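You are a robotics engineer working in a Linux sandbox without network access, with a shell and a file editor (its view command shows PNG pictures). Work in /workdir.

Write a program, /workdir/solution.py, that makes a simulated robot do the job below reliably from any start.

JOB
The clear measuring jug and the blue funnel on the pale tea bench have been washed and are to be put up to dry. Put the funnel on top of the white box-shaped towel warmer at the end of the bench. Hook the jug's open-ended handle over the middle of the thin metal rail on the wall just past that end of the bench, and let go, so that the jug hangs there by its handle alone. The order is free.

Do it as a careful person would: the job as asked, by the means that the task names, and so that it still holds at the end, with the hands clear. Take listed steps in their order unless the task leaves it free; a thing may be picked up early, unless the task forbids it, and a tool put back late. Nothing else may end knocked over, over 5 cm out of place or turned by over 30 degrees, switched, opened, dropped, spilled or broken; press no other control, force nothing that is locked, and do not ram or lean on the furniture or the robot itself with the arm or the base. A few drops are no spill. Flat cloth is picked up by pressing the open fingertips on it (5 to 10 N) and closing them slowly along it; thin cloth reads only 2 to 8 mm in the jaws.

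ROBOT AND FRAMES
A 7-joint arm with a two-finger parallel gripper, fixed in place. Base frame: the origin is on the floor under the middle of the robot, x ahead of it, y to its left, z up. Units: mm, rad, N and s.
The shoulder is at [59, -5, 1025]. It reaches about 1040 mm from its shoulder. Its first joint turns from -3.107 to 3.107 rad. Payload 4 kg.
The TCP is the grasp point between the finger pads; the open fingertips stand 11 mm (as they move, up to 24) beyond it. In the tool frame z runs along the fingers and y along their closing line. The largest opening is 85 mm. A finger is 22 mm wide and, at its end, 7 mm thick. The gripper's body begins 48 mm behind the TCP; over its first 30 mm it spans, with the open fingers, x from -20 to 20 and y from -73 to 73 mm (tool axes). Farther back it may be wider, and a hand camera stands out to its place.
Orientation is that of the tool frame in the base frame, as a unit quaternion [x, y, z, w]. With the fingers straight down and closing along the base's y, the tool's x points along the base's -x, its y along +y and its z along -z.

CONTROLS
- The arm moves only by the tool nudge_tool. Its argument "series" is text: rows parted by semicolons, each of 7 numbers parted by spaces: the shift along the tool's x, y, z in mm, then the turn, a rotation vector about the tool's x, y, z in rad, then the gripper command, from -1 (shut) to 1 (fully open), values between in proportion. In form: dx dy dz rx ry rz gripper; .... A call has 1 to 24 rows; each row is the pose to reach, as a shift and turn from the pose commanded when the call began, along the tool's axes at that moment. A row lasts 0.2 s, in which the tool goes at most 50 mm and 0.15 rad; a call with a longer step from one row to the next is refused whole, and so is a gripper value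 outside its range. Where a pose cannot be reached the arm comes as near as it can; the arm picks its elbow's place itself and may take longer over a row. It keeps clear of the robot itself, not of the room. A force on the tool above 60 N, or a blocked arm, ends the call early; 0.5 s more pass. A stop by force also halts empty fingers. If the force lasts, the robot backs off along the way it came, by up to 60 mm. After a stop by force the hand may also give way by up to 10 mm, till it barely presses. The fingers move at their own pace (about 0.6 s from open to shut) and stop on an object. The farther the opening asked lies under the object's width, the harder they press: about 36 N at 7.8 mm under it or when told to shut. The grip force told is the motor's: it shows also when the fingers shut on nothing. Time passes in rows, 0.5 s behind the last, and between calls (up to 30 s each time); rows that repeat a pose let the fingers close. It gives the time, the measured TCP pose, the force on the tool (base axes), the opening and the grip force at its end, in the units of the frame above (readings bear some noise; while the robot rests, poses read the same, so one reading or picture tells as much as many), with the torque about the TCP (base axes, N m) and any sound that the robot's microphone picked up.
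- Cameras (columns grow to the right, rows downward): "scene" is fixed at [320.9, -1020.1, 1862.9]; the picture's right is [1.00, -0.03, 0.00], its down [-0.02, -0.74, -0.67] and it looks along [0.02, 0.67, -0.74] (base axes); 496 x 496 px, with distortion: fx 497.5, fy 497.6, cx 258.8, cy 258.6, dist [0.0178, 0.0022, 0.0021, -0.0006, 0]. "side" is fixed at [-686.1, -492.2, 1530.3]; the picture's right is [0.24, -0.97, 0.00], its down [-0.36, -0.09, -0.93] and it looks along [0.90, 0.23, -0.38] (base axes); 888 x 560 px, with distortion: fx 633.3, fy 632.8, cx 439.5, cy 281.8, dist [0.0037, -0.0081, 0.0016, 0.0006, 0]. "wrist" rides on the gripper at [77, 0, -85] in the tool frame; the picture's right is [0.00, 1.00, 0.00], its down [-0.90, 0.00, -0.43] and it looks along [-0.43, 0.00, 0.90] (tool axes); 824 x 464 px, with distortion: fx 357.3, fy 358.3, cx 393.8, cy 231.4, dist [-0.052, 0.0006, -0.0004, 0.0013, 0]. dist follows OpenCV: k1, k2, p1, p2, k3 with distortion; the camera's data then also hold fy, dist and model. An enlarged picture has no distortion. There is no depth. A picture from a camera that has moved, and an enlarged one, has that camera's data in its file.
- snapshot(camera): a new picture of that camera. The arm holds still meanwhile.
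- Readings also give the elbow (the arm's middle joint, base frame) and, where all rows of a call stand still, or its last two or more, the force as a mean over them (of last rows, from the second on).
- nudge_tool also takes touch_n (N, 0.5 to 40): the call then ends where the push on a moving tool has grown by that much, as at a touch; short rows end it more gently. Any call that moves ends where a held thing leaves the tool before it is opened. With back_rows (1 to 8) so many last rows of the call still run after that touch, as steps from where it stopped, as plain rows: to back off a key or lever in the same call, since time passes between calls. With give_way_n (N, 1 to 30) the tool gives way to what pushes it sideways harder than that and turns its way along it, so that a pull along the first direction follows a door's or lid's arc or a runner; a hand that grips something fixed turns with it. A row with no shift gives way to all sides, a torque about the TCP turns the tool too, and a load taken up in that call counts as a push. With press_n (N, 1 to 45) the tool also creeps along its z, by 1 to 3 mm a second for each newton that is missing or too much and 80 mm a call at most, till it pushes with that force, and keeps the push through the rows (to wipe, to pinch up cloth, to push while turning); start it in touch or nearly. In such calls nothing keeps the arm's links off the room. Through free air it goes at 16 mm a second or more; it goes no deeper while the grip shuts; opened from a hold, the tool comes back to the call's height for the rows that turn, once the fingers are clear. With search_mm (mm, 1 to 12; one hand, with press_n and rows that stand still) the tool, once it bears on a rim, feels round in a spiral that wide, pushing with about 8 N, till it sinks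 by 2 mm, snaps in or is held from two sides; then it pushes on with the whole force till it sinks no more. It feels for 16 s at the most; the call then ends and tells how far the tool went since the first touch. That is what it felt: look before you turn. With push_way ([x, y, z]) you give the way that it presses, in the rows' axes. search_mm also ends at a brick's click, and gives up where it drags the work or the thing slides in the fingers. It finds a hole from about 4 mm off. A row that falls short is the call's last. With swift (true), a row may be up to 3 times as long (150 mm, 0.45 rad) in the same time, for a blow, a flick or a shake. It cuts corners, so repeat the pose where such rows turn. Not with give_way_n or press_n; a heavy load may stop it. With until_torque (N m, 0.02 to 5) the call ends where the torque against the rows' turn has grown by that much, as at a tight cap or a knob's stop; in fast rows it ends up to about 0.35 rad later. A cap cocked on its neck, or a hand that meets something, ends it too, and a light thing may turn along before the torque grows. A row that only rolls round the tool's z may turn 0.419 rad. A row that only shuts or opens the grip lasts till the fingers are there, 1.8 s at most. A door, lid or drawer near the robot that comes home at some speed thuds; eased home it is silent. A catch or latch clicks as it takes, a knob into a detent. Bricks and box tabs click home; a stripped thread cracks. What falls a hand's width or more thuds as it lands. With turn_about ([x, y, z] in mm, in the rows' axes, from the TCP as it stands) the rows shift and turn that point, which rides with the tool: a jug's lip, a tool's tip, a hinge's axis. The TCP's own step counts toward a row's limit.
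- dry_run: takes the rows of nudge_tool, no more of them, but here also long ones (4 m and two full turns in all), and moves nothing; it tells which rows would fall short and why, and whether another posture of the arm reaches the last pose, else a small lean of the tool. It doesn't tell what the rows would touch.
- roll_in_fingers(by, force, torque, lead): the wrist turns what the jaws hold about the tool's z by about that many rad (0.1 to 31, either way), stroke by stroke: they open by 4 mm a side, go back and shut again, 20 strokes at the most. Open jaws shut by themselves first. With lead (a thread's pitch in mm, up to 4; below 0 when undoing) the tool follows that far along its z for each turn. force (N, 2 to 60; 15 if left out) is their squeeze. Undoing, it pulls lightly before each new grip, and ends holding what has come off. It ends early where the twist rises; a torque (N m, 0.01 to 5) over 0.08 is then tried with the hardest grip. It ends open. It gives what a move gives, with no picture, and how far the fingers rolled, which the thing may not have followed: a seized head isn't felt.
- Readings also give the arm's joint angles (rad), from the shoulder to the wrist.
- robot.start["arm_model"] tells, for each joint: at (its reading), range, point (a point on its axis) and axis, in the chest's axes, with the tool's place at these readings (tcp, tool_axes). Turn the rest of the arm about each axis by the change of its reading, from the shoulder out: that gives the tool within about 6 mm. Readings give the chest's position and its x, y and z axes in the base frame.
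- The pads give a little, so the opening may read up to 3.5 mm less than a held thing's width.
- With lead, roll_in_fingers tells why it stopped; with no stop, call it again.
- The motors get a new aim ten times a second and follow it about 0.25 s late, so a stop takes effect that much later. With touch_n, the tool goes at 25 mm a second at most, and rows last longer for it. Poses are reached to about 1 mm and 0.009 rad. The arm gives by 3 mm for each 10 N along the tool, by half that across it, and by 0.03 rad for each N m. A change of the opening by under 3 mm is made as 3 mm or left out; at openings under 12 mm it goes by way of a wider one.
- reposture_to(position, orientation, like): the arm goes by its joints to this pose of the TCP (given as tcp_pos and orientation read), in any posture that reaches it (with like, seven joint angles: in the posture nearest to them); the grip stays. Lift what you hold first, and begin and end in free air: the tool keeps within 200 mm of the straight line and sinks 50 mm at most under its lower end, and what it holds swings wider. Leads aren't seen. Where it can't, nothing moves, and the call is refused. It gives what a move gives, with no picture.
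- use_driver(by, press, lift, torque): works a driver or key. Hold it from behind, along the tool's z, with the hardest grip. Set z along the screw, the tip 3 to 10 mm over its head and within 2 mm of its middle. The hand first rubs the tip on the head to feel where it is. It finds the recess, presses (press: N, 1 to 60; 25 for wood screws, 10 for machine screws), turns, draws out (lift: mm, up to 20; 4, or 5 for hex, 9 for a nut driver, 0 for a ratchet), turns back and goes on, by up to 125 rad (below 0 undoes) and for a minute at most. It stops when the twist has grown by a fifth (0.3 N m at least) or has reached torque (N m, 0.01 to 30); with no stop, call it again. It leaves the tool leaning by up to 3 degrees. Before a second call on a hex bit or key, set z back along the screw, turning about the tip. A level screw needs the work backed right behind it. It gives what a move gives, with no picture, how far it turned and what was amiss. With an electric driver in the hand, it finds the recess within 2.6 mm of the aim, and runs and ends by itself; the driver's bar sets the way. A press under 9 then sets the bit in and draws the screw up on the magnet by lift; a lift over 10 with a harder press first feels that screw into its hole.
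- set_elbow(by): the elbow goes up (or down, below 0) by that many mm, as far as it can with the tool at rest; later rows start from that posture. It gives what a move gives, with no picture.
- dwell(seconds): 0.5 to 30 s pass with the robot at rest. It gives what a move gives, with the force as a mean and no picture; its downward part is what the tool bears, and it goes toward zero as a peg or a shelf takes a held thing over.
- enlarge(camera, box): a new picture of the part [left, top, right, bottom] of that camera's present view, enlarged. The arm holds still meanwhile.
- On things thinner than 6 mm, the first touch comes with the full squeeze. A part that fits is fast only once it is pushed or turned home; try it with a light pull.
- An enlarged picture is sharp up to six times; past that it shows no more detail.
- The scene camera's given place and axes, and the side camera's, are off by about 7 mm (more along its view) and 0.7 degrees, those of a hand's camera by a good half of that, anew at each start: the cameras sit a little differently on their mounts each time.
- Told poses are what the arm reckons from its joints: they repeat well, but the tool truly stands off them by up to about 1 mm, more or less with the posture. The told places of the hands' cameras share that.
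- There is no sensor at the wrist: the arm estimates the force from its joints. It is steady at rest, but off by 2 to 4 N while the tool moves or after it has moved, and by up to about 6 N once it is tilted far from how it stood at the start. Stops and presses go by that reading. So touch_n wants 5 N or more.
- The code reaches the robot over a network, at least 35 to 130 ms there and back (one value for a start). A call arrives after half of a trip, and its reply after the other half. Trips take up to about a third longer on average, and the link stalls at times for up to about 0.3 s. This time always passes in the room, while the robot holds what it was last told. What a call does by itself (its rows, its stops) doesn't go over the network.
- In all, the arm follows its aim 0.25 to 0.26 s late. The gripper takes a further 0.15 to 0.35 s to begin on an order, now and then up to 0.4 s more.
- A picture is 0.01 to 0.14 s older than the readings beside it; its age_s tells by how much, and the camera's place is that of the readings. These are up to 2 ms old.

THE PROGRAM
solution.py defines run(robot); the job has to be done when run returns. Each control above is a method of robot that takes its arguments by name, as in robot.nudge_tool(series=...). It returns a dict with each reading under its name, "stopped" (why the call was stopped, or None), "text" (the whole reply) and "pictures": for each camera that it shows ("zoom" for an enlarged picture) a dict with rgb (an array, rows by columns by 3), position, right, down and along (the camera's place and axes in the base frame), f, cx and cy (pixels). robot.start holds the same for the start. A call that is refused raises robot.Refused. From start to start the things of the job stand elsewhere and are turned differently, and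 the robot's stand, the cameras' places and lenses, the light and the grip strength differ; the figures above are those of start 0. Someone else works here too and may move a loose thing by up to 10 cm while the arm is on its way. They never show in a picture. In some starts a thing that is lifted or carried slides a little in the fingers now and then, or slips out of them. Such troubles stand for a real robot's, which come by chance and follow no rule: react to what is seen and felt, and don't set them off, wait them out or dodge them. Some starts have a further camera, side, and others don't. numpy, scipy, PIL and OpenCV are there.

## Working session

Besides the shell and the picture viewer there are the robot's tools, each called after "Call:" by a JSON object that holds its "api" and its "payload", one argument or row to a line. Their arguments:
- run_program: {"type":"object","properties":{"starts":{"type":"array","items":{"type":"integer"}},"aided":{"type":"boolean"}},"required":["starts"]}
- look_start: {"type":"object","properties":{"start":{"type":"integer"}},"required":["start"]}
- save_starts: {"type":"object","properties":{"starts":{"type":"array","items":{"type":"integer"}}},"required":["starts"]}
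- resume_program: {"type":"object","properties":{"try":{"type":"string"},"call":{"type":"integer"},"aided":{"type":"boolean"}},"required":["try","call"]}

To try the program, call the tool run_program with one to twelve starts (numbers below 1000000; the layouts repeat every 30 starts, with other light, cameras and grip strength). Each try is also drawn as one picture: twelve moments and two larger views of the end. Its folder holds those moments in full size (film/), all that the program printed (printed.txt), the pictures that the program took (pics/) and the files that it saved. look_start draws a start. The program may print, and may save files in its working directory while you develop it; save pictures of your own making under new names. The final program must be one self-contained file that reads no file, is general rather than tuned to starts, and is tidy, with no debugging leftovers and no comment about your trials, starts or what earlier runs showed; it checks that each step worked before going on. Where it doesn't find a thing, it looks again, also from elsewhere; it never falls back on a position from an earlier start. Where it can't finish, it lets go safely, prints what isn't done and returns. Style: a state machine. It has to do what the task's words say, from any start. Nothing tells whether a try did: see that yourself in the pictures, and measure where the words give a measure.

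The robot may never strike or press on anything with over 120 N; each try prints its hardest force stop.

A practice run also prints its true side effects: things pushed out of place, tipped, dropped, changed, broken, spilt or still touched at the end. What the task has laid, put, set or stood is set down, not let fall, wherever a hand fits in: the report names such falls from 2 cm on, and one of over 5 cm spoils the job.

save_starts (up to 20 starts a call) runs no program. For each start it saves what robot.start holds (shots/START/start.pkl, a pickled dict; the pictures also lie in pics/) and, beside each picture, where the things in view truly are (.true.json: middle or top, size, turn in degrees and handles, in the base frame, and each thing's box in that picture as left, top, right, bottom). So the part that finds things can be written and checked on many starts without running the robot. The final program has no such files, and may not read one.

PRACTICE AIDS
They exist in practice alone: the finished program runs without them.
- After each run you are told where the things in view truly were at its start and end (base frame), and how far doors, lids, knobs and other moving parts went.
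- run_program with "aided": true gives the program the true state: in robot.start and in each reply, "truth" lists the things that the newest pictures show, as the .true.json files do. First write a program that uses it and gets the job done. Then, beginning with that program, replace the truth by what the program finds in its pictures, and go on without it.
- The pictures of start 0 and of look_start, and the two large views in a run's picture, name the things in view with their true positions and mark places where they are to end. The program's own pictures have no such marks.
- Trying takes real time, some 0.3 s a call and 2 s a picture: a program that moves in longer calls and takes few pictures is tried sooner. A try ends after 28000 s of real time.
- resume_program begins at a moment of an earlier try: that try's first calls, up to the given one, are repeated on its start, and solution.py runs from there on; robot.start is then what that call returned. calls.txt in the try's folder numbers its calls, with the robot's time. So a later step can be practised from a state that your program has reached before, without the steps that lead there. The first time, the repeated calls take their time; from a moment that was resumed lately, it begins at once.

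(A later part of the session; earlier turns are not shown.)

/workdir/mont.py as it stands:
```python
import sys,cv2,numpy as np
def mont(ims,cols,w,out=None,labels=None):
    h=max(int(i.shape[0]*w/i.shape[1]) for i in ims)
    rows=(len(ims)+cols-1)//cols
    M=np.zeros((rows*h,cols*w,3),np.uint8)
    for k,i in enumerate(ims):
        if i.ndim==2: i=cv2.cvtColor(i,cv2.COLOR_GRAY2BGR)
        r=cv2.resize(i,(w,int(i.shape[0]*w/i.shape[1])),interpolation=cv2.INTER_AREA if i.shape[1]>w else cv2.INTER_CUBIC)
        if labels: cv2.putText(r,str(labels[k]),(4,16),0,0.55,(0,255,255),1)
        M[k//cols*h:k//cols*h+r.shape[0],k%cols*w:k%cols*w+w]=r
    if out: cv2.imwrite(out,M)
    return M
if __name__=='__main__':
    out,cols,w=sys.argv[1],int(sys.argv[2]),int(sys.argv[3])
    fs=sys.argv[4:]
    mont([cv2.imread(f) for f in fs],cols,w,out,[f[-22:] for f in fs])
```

View /workdir/pics/m1.png

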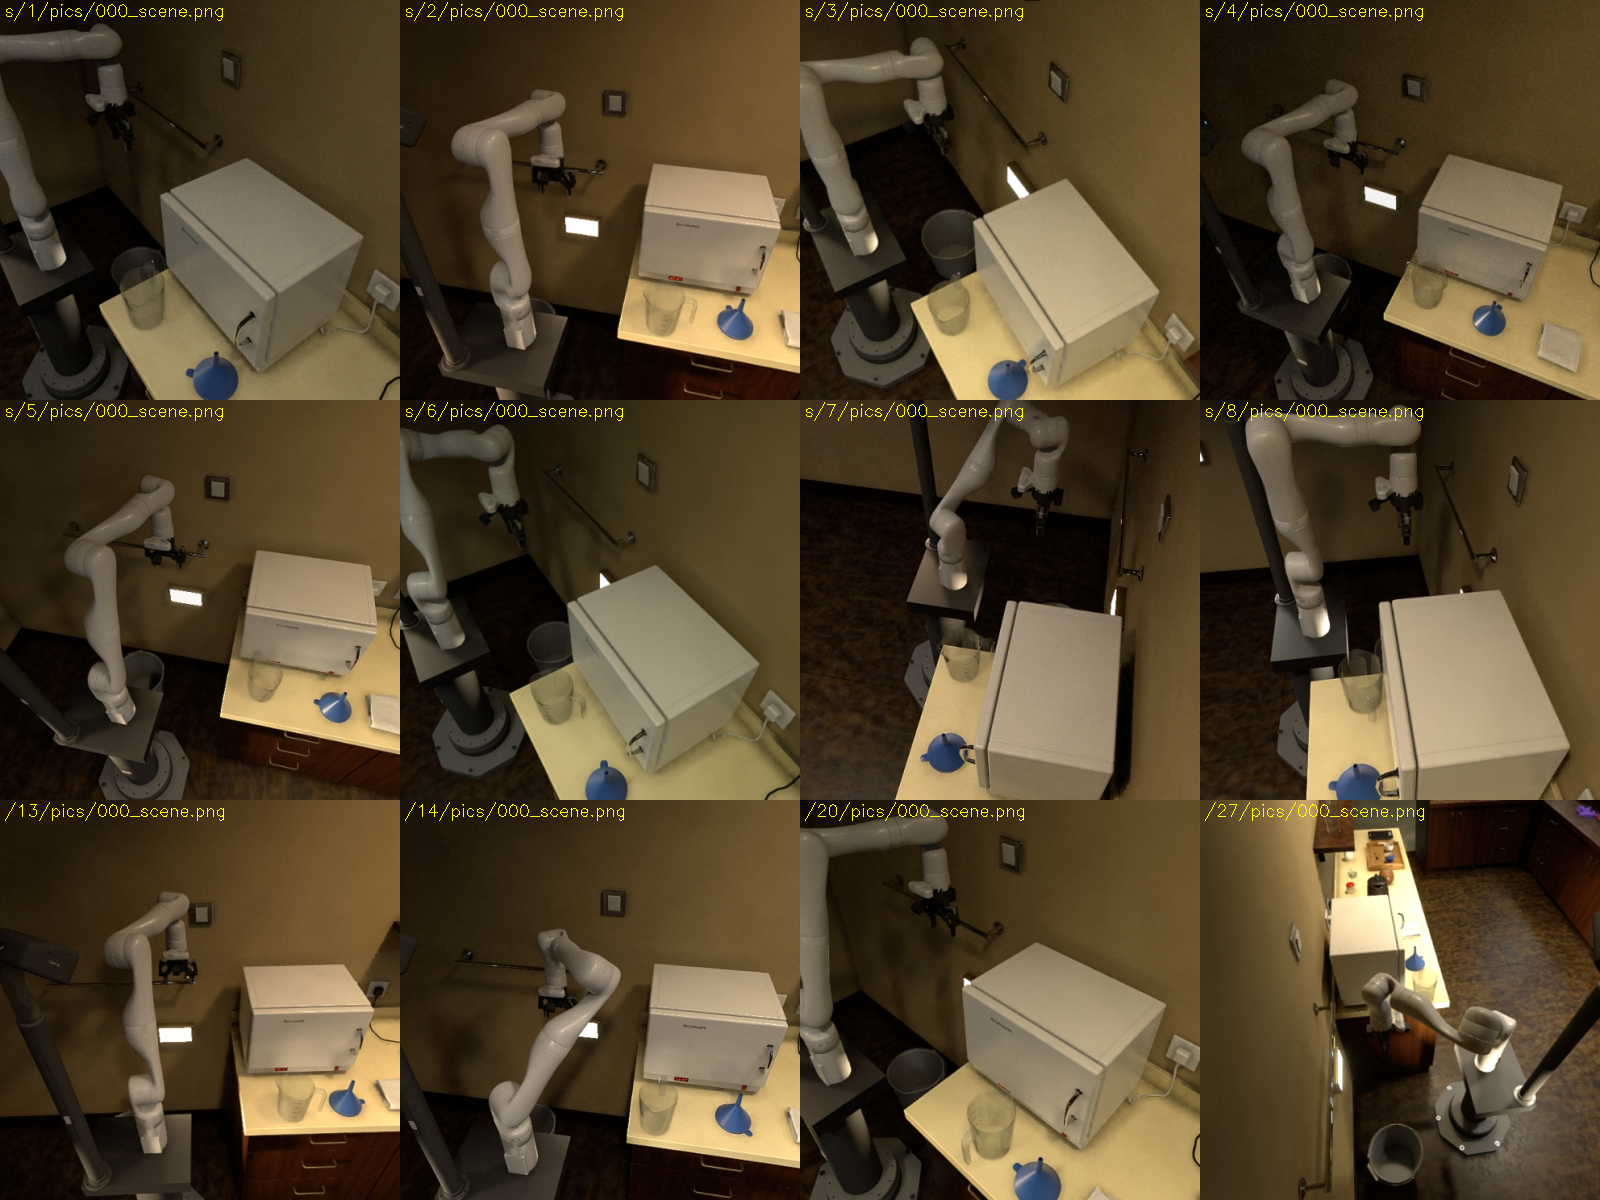

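View /workdir/pics/m2.png

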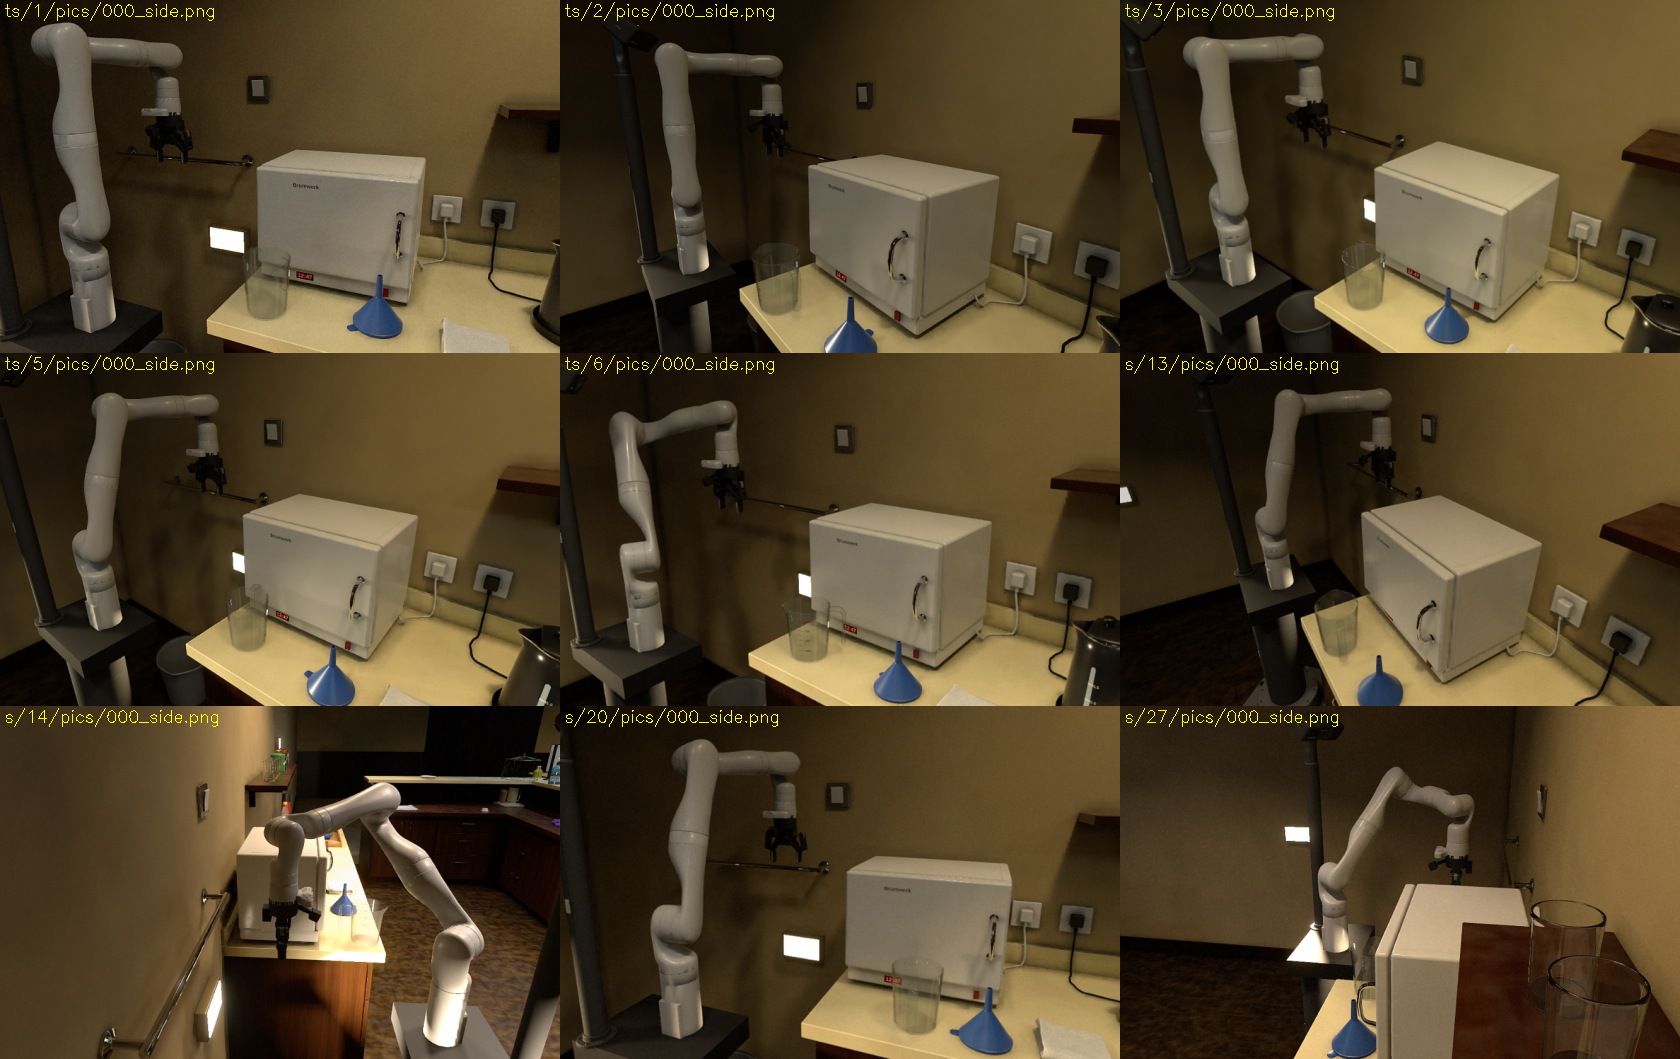

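```bash
mkdir -p /workdir/dev && cd /workdir && cat > dev/lib0.py <<'E'
import numpy as np, cv2, pickle
from scipy.spatial.transform import Rotation as Rot
def unit(v):
    v=np.asarray(v,float); return v/np.linalg.norm(v)
def frame(z,x):
    z=unit(z); x=np.asarray(x,float); x=unit(x-z*(x@z)); return np.column_stack([x,np.cross(z,x),z])
CAM=np.array([77.,0,-85]); CAMT=np.arcsin(0.43)
def view_pose(eye,target,up):
    C=frame(np.asarray(target,float)-eye,up)
    R=C@Rot.from_rotvec([0,CAMT,0]).as_matrix()
    return np.asarray(eye,float)-R@CAM,R
class Arm:
    def __init__(s,robot):
        s.r=robot; s.take(robot.start); s.g=1.0
    def take(s,rep):
        s.last=rep; s.p=np.array(rep['tcp_pos'],float); s.R=Rot.from_quat(rep['orientation']).as_matrix()
    def go(s,p,R=None,g=None,step=45,turn=0.14,**kw):
        if g is not None: s.g=g
        if R is None: R=s.R
        for _ in range(4):
            d=s.R.T@(np.asarray(p,float)-s.p); w=Rot.from_matrix(s.R.T@R).as_rotvec()
            n=max(1,int(np.ceil(max(np.linalg.norm(d)/step,np.linalg.norm(w)/turn))))
            rows=[np.r_[d*k/n,w*k/n,s.g] for k in range(1,min(n,24)+1)]
            rep=s.r.nudge_tool(series=';'.join(' '.join('%.4f'%v for v in r) for r in rows),**kw)
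            s.take(rep)
            print('go',np.round(p,1),'->',s.p,'rot err',np.linalg.norm(Rot.from_matrix(s.R.T@R).as_rotvec()).round(3),rep['stopped'],rep['joint angles'],rep['contact_force'],rep['grip_width'],list(rep['pictures']))
            if rep['stopped'] or n<=24: return rep
E
cat dev/lib0.py > solution.py; cat >> solution.py <<'E'
def run(robot):
    a=Arm(robot)
    print(robot.start.get('truth'))
    print([m for m in dir(robot) if not m.startswith('_')])
    r=a.go([330,-60,1230]); print(r['text']); print({k:v for k,v in r.items() if k not in('pictures','text')})
    a.go([330,-60,1230],frame([0,0,-1],[0,-1,0]))
    a.go([330,-60,1230],frame([0,0,-1],[1,-0.3,0]))
    r=robot.snapshot(camera='wrist'); print(r['text']); print({k:v for k,v in r.items() if k not in('pictures','text')})
    print(robot.dry_run(series='0 0 500 0 0 0 1')['text'])
E
```

```text
(no output)
```

Call:
{"api": "run_program", "payload": {
  "starts": [0],
  "aided": true
}}

```text
start 0: the program ran to its end; ended at 7 s after 5 calls; force stops 0; side effects: none; picture: runs/003_start0/film.png
truly, at the start (base frame, mm): funnel middle [212.0, -642.0, 862.0], turned 134.0 degrees; towel warmer top top [442.0, -560.0, 1140.0], turned -90.0 degrees; measuring jug middle [187.0, -419.0, 872.0], turned 137.0 degrees; cloth rail bar top [574.0, 150.0, 1083.0], turned -90.0 degrees; light switch rocker middle [626.0, -190.0, 1343.0], turned to 7.0 degrees (shut -7.0, open 7.0)
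truly, at the end (base frame, mm): funnel middle [212.0, -642.0, 862.0], turned 134.0 degrees; towel warmer top top [442.0, -560.0, 1140.0], turned -90.0 degrees; measuring jug middle [187.0, -419.0, 872.0], turned 137.0 degrees; cloth rail bar top [574.0, 150.0, 1083.0], turned -90.0 degrees; light switch rocker middle [626.0, -190.0, 1343.0], turned to 7.0 degrees (shut -7.0, open 7.0)
truly, parts that move: light switch rocker turns from -7 (shut) to 7 (open) degrees: 7 at the start, 7 to 7 on the way, 7 at the end
 0.0, 1444.9]
joints allow a turn about the tool's z of: [0.0, -5.934]
chest position: [0.1, 0.0, 1024.8]
chest axes: [[1.0, 0.0, 0.0], [0.0, 1.0, 0.0], [0.0, 0.0, 1.0]]
{'stopped': None, 'clock': 1.2, 'tcp_pos': [329.4, -59.7, 1230.0], 'orientation': [0.0, 1.0, 0.001, 0.003], 'contact_force': [0.1, 0.6, 0.6], 'moment': [-0.06, 0.03, -0.04], 'grip_width': 85.3, 'finger_force': 0.0, 'joint angles': [-0.23, -0.059, -0.005, 1.323, -0.002, 1.873, -2.916], 'elbow': [35.0, 0.0, 1444.9], "joints allow a turn about the tool's z of": [0.0, -5.934], 'chest position': [0.1, 0.0, 1024.8], 'chest axes': [[1.0, 0.0, 0.0], [0.0, 1.0, 0.0], [0.0, 0.0, 1.0]], 'truth': [{'name': 'funnel', 'centre': [212.0, -642.0, 862.0], 'size': [135.0, 115.0, 125.0], 'yaw': 134.0, 'tilt': 0, 'foot_top_z': [800.0, 925.0]}, {'name': 'towel warmer top', 'top': [442.0, -560.0, 1140.0], 'size': [400.0, 255.0], 'yaw': -90.0}, {'name': 'measuring jug', 'centre': [187.0, -419.0, 872.0], 'size': [173.0, 120.0, 145.0], 'yaw': 137.0, 'tilt': 0, 'foot_top_z': [800.0, 945.0], 'handles': [[128.0, -365.0, 880.0]]}, {'name': 'cloth rail bar', 'top': [574.0, 150.0, 1083.0], 'size': [500.0, 18.0], 'yaw': -90.0}, {'name': 'light switch rocker', 'centre': [626.0, -190.0, 1343.0], 'handles': [[626.0, -190.0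, 1323.0]], 'moves': 'turns', 'axis': [0.0, -1.0, 0.0], 'pivot': [627.0, -190.0, 1343.0], 'now': 7.0, 'shut_open': [-7.0, 7.0]}]}
go [ 330  -60 1230] -> [ 330.3  -59.8 1229.8] rot err 0.005 None [-0.164, -0.052, 0.052, 1.318, 0.005, 1.88, -1.351] [-0.4, 0.8, 0.2] 85.3 []
go [ 330  -60 1230] -> [ 330.5  -59.9 1229.9] rot err 0.007 None [-0.113, -0.052, 0.099, 1.318, 0.005, 1.881, -0.08] [-0.1, 0.8, 0.9] 85.3 []
taken
{'stopped': None, 'taken': '', 'truth': [{'name': 'funnel', 'centre': [212.0, -642.0, 862.0], 'size': [135.0, 115.0, 125.0], 'yaw': 134.0, 'tilt': 0, 'foot_top_z': [800.0, 925.0]}, {'name': 'towel warmer top', 'top': [442.0, -560.0, 1140.0], 'size': [400.0, 255.0], 'yaw': -90.0}, {'name': 'measuring jug', 'centre': [187.0, -419.0, 872.0], 'size': [173.0, 120.0, 145.0], 'yaw': 137.0, 'tilt': 0, 'foot_top_z': [800.0, 945.0], 'handles': [[128.0, -365.0, 880.0]]}, {'name': 'cloth rail bar', 'top': [574.0, 150.0, 1083.0], 'size': [500.0, 18.0], 'yaw': -90.0}, {'name': 'light switch rocker', 'centre': [626.0, -190.0, 1343.0], 'handles': [[626.0, -190.0, 1323.0]], 'moves': 'turns', 'axis': [0.0, -1.0, 0.0], 'pivot': [627.0, -190.0, 1343.0], 'now': 7.0, 'shut_open': [-7.0, 7.0]}]}
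every row is in reach
```

```bash
cd /workdir && cat dev/lib0.py > solution.py; cat >> solution.py <<'E'
def run(robot):
    a=Arm(robot)
    def snap(): return robot.snapshot(camera='wrist')
    def proj(pic,P):
        d=np.asarray(P,float)-pic['position']; z=d@pic['along']
        return pic['cx']+pic['f']*d@pic['right']/z, pic['cy']+pic['f']*d@pic['down']/z, pic['f']/z
    def zoom(pic,P,half,cam='wrist'):
        u,v,s=proj(pic,P); h=half*s
        H,W=pic['rgb'].shape[:2]
        r=robot.enlarge(camera=cam,box=[int(max(0,u-h)),int(max(0,v-h)),int(min(W,u+h)),int(min(H,v+h))])
        z=r['pictures']['zoom']; print(r['text'],{k:(v if k!='rgb' else v.shape) for k,v in z.items()})
    J=np.array([197,-428,872.])
    zoom(robot.start['pictures']['side'],J,110,'side')
    zoom(robot.start['pictures']['side'],[212,-642,862],90,'side')
    a.go([330,-60,1230])
    snap()
    a.go([330,-60,1230],frame([0,0,-1],[0,-1,0]))
    a.go([330,-60,1230],frame([0,0,-1],[1,-0.3,0]))
    a.go(*view_pose([380,150,1380],[574,150,1083],[1,0,0])); p=snap()['pictures']['wrist']
    zoom(p,[590,-80,1080],70)
    a.go(*view_pose([380,150,1200],[574,150,1083],[1,0,0])); p=snap()['pictures']['wrist']
    zoom(p,[590,-80,1080],70)
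    a.go([330,-60,1230],frame([0,0,-1],[1,-0.3,0]))
    a.go([170,-400,1230],frame([0,0,-1],[0,-1,0])); p=snap()['pictures']['wrist']
    a.go([150,-580,1200],frame([0,0,-1],[0,-1,0])); p=snap()['pictures']['wrist']
    a.go([170,-430,1050],frame([0,0,-1],[0,-1,0])); p=snap()['pictures']['wrist']
    zoom(p,J,120)
    a.go(*view_pose([30,-607,1050],J,[0,0,-1])); p=snap()['pictures']['wrist']
    zoom(p,J,120)
E
```

```text
(no output)
```

Call:
{"api": "run_program", "payload": {
  "starts": [0],
  "aided": true
}}

```text
start 0: the program ran to its end; ended at 28 s after 23 calls; force stops 0; side effects: none; picture: runs/004_start0/film.png
truly, at the start (base frame, mm): funnel middle [212.0, -642.0, 862.0], turned 134.0 degrees; towel warmer top top [442.0, -560.0, 1140.0], turned -90.0 degrees; measuring jug middle [187.0, -419.0, 872.0], turned 137.0 degrees; cloth rail bar top [574.0, 150.0, 1083.0], turned -90.0 degrees; light switch rocker middle [626.0, -190.0, 1343.0], turned to 7.0 degrees (shut -7.0, open 7.0)
truly, at the end (base frame, mm): funnel middle [212.0, -642.0, 862.0], turned 134.0 degrees; towel warmer top top [442.0, -560.0, 1140.0], turned -90.0 degrees; measuring jug middle [187.0, -419.0, 872.0], turned 137.0 degrees; cloth rail bar top [574.0, 150.0, 1083.0], turned -90.0 degrees; towel warmer door middle [287.0, -561.0, 999.0], turned to 0.0 degrees (shut 0.0, open 110.0); towel warmer switch middle [288.0, -710.0, 834.0], turned to -7.0 degrees (shut -7.0, open 7.0); towel chest top drawer middle [265.0, -640.0, 646.0], slid to 0.0 (shut 0.0, open 370.0); white guest towel middle [174.0, -910.0, 812.0], its own corners [[228.0, -972.0, 803.0], [231.0, -967.0, 809.0], [253.0, -953.0, 807.0], [229.0, -974.0, 819.0]],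 29% lying open
truly, parts that move: light switch rocker turns from -7 (shut) to 7 (open) degrees: 7 at the start, 7 to 7 on the way, 7 at the end; towel warmer door turns from 0 (shut) to 110 (open) degrees: 0 at the start, 0 to 0 on the way, 0 at the end; towel warmer switch turns from -7 (shut) to 7 (open) degrees: -7 at the start, -7 to -7 on the way, -7 at the end; towel chest top drawer slides from 0 (shut) to 370 (open) mm: 0 at the start, 0 to 0 on the way, 0 at the end
  -60 1230] -> [ 330.1  -60.  1229.8] rot err 0.01 None [-0.162, -0.051, 0.051, 1.316, 0.007, 1.883, -1.354] [1.4, 0.5, -0.2] 85.3 []
go [ 330  -60 1230] -> [ 330.6  -60.6 1229.9] rot err 0.003 None [-0.112, -0.058, 0.105, 1.323, 0.003, 1.876, -0.072] [-0.3, 0.5, 0.4] 85.3 []
go [ 412.5  150.  1270. ] -> [ 412.9  149.5 1269.9] rot err 0.007 None [-0.117, -0.471, -0.567, 1.862, 0.29, 0.778, -0.635] [1.2, 0.0, 0.4] 85.3 []
3.24 times; it has an f, cx and cy of its own {'position': array([ 380.6,  149.8, 1379.8]), 'right': array([-0.0033, -1.    ,  0.0028]), 'down': array([-0.8371,  0.0012, -0.5471]), 'along': array([ 0.5471, -0.0042, -0.8371]), 'f': 1159.2, 'cx': -326.8, 'cy': 269.6, 'age_s': 0.043, 'rgb': (460, 824, 3)}
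go [ 457.  150. 1115.] -> [ 452.2  151.6 1135.6] rot err 0.055 None [-0.274, 0.255, -1.497, 2.527, 1.908, 1.452, -2.491] [1.4, 2.2, 1.7] 85.3 []
2.15 times; it has an f, cx and cy of its own {'position': array([ 380.5,  151.6, 1224.9]), 'right': array([ 2.0e-04, -1.0e+00,  4.2e-03]), 'down': array([-0.5634, -0.0035, -0.8262]), 'along': array([ 0.8262, -0.0022, -0.5634]), 'f': 768.8, 'cx': -227.6, 'cy': 223.1, 'age_s': 0.035, 'rgb': (460, 824, 3)}
go [ 330  -60 1230] -> [ 329.3  -60.3 1228.4] rot err 0.008 None [-1.34, 0.538, -2.07, 1.302, 0.522, 2.051, -0.826] [0.4, -0.9, -1.8] 85.3 []
go [ 170 -400 1230] -> [ 170.1 -400.7 1230.5] rot err 0.004 None [-1.881, 0.511, -1.306, 0.885, 0.555, 2.039, -0.686] [0.9, -0.1, -0.1] 85.3 []
go [ 150 -580 1200] -> [ 157.  -517.5 1209.8] rot err 0.025 None [-1.435, 0.625, -0.173, 0.445, 0.115, 2.051, -0.22] [-0.1, 0.7, 1.5] 85.3 []
go [ 170 -430 1050] -> [ 169.5 -430.1 1050.2] rot err 0.009 None [-1.477, 0.34, -0.225, 1.442, 0.084, 1.367, -0.325] [-0.3, 1.3, 0.0] 85.3 []
1.42 times; it has an f, cx and cy of its own {'position': array([ 170.1, -507.1, 1135.3]), 'right': array([-1.0e+00,  2.0e-04,  5.5e-03]), 'down': array([0.0025, 0.9045, 0.4263]), 'along': array([-0.005 ,  0.4263, -0.9045]), 'f': 506.2, 'cx': 469.1, 'cy': 309.9, 'age_s': 0.037, 'rgb': (460, 824, 3)}
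go [ 103.8 -527.9 1012.1] -> [ 103.9 -529.  1010.8] rot err 0.008 None [-1.682, 0.894, -0.066, 0.702, -0.274, 1.936, -0.737] [1.3, 0.8, 1.2] 85.3 []
1.59 times; it has an f, cx and cy of its own {'position': array([  30.7, -608.5, 1048.5]), 'right': array([-0.7338,  0.6792,  0.0044]), 'down': array([0.3996, 0.4266, 0.8114]), 'along': array([ 0.5493,  0.5972, -0.5845]), 'f': 569.7, 'cx': 413.7, 'cy': 230.3, 'age_s': 0.046, 'rgb': (460, 824, 3)}
```

```bash
cd /workdir && ls runs/004_start0 runs/004_start0/pics; cat runs/004_start0/calls.txt | cut -c1-150; python3 mont.py pics/m1.png 3 620 $(ls runs/004_start0/pics/*.png | grep -v 000_)
```

```text
runs/004_start0:
calls.txt
film
film.png
pics
printed.txt
solution.py

runs/004_start0/pics:
000_scene.json
000_scene.png
000_side.json
000_side.png
000_wrist.json
000_wrist.png
001_zoom.json
001_zoom.png
002_zoom.json
002_zoom.png
004_wrist.json
004_wrist.png
009_wrist.json
009_wrist.png
010_zoom.json
010_zoom.png
013_wrist.json
013_wrist.png
014_zoom.json
014_zoom.png
018_wrist.json
018_wrist.png
020_wrist.json
020_wrist.png
022_wrist.json
022_wrist.png
023_zoom.json
023_zoom.png
026_wrist.json
026_wrist.png
027_zoom.json
027_zoom.png
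1 0.1 s enlarge
2 0.1 s enlarge
3 1.3 s nudge_tool
4 1.4 s snapshot
5 4.4 s nudge_tool
6 6.9 s nudge_tool
7 9.1 s nudge_tool
8 9.1 s snapshot
9 9.2 s enlarge
10 15.2 s nudge_tool
11 15.2 s snapshot
12 15.3 s enlarge
13 18.7 s nudge_tool
14 21.3 s nudge_tool
15 21.4 s snapshot
16 23.6 s nudge_tool
17 23.6 s snapshot
18 25.3 s nudge_tool
19 25.4 s snapshot
20 25.4 s enlarge
21 27.6 s nudge_tool
22 27.6 s snapshot
23 27.7 s enlarge
```

View /workdir/pics/m1.png

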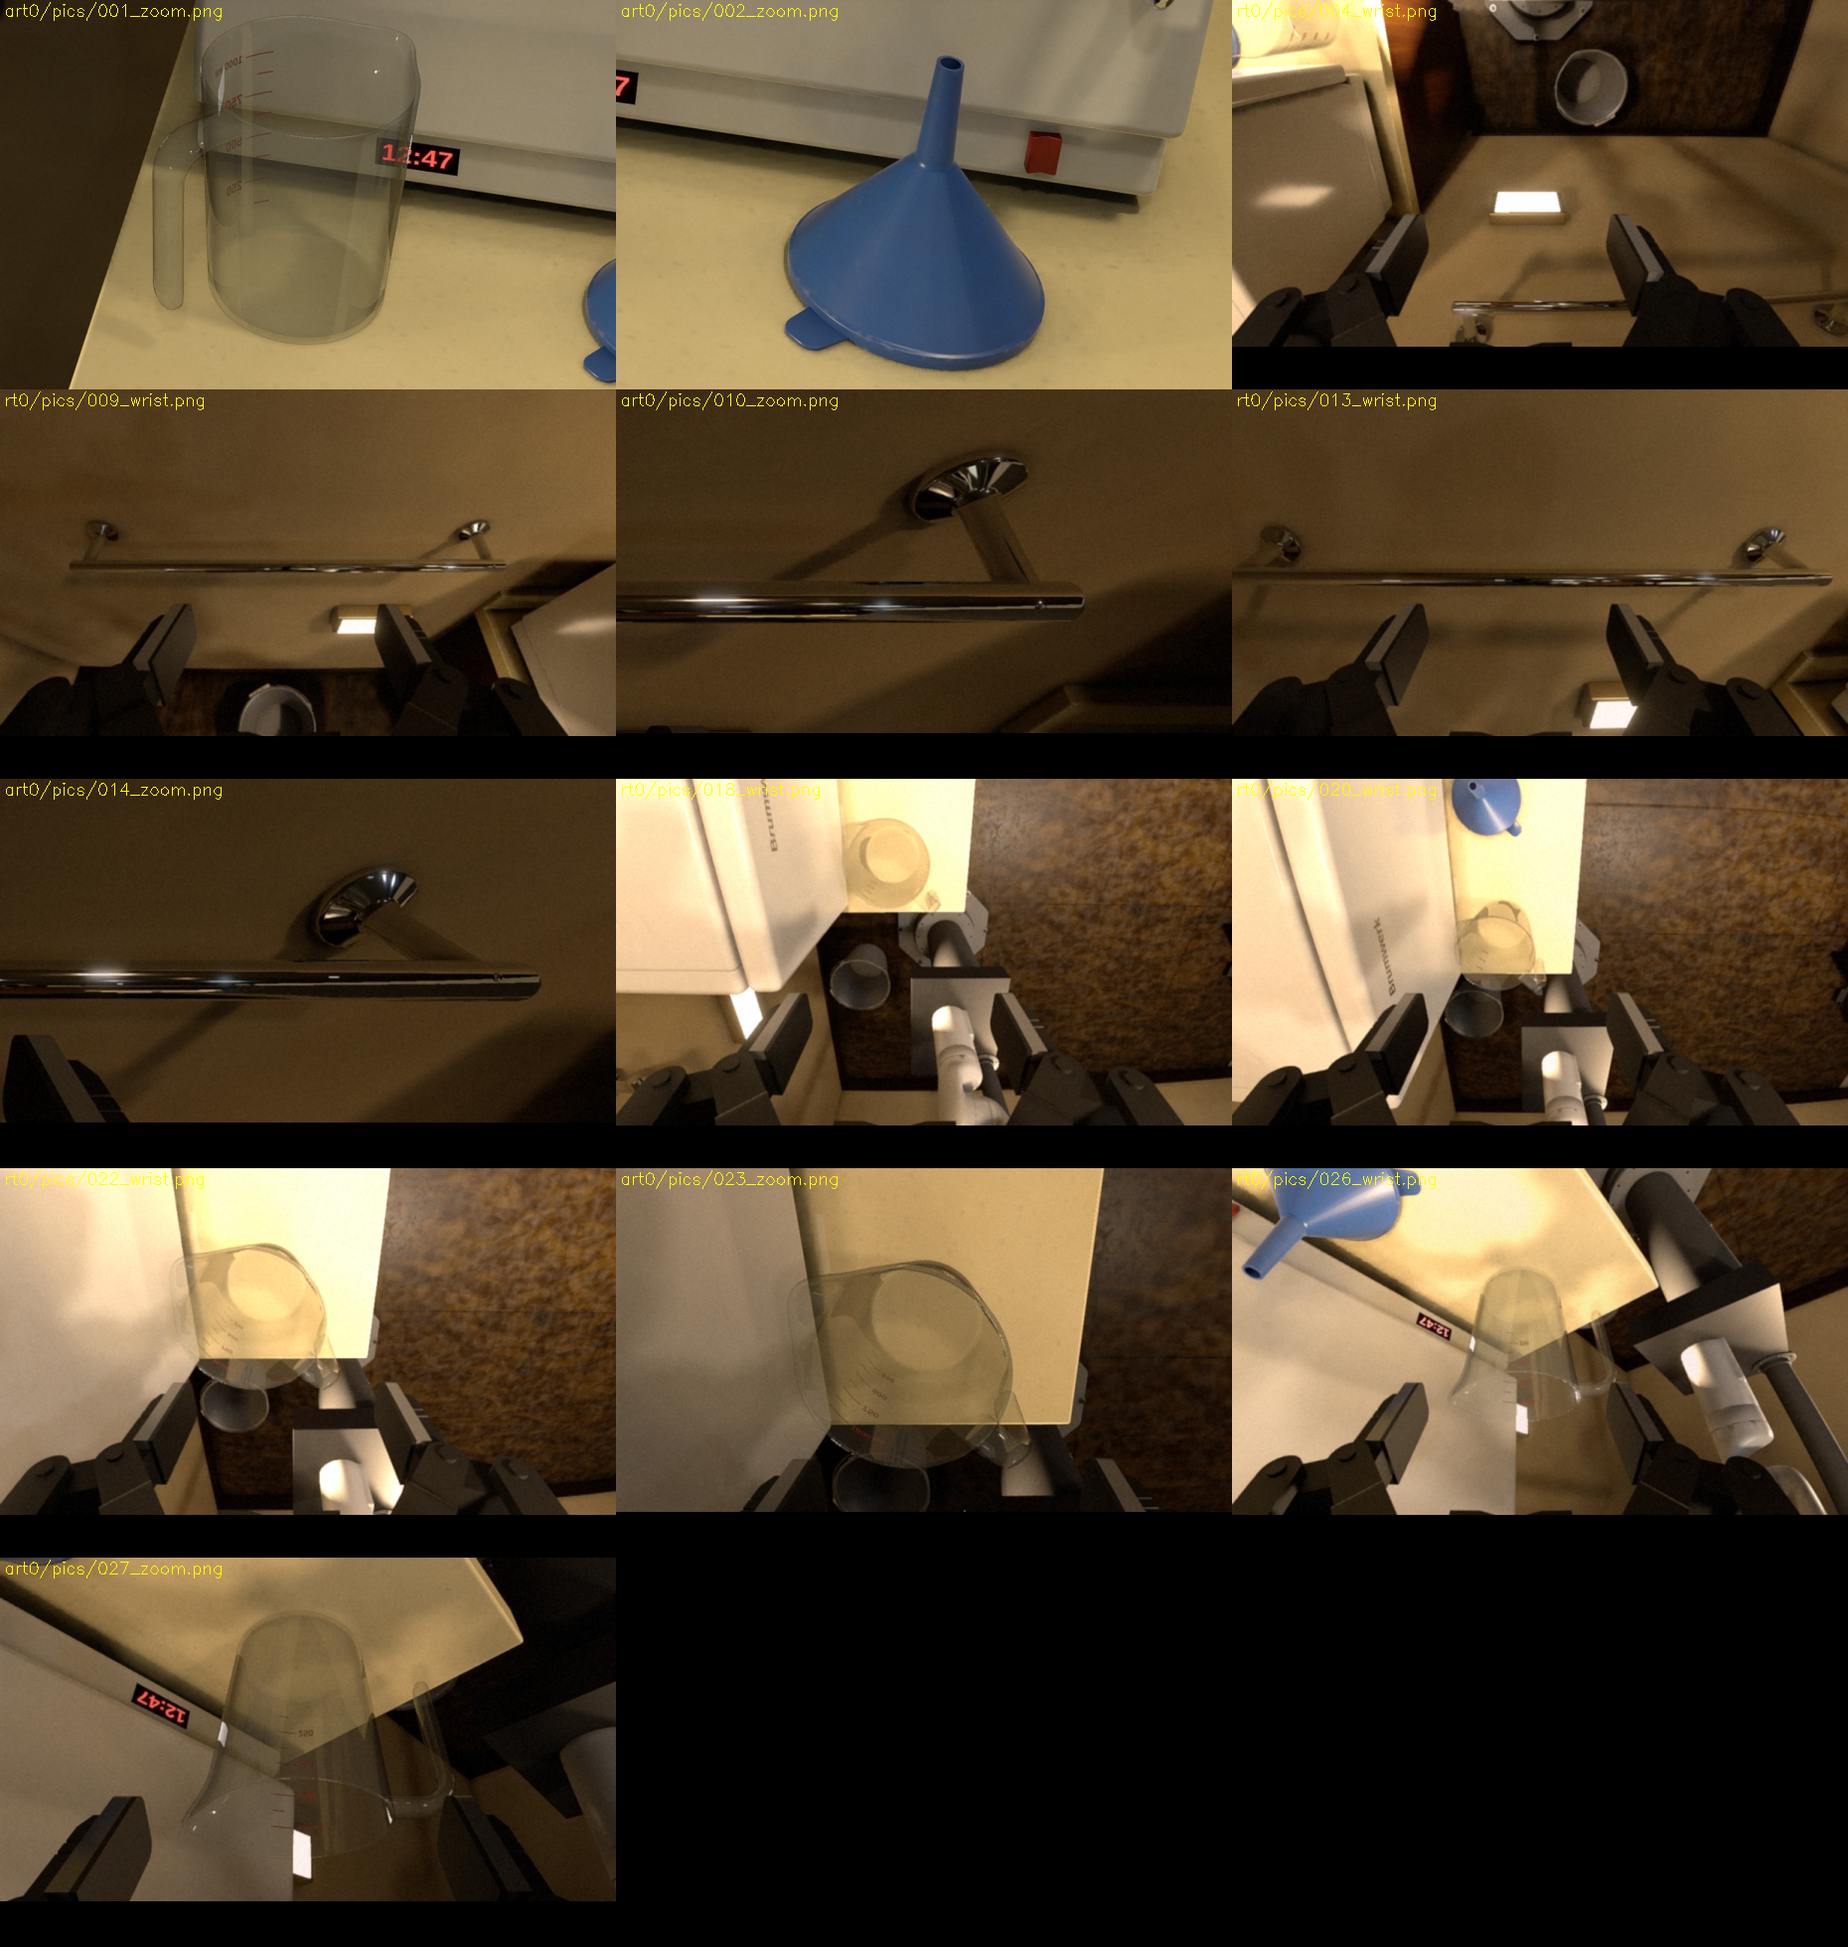

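```bash
cd /workdir && python3 - <<'E'
import cv2,numpy as np
from mont import mont
ims=[cv2.imread(f'shots/{s}/pics/000_wrist.png') for s in range(12)]
for i in ims:
    for x in (250,512): cv2.line(i,(x,0),(x,463),(0,255,0),1)
    cv2.line(i,(0,287),(823,287),(0,255,0),1)
mont(ims,3,620,'pics/m1.png',list(range(12)))
a=cv2.imread('runs/004_start0/pics/027_zoom.png')[::-1,::-1]
a=np.clip((a/255.)**0.6*255,0,255).astype(np.uint8)
cv2.imwrite('pics/m2.png',cv2.resize(a[30:420,180:620],None,fx=3,fy=3,interpolation=cv2.INTER_CUBIC))
E
```

```text
(no output)
```

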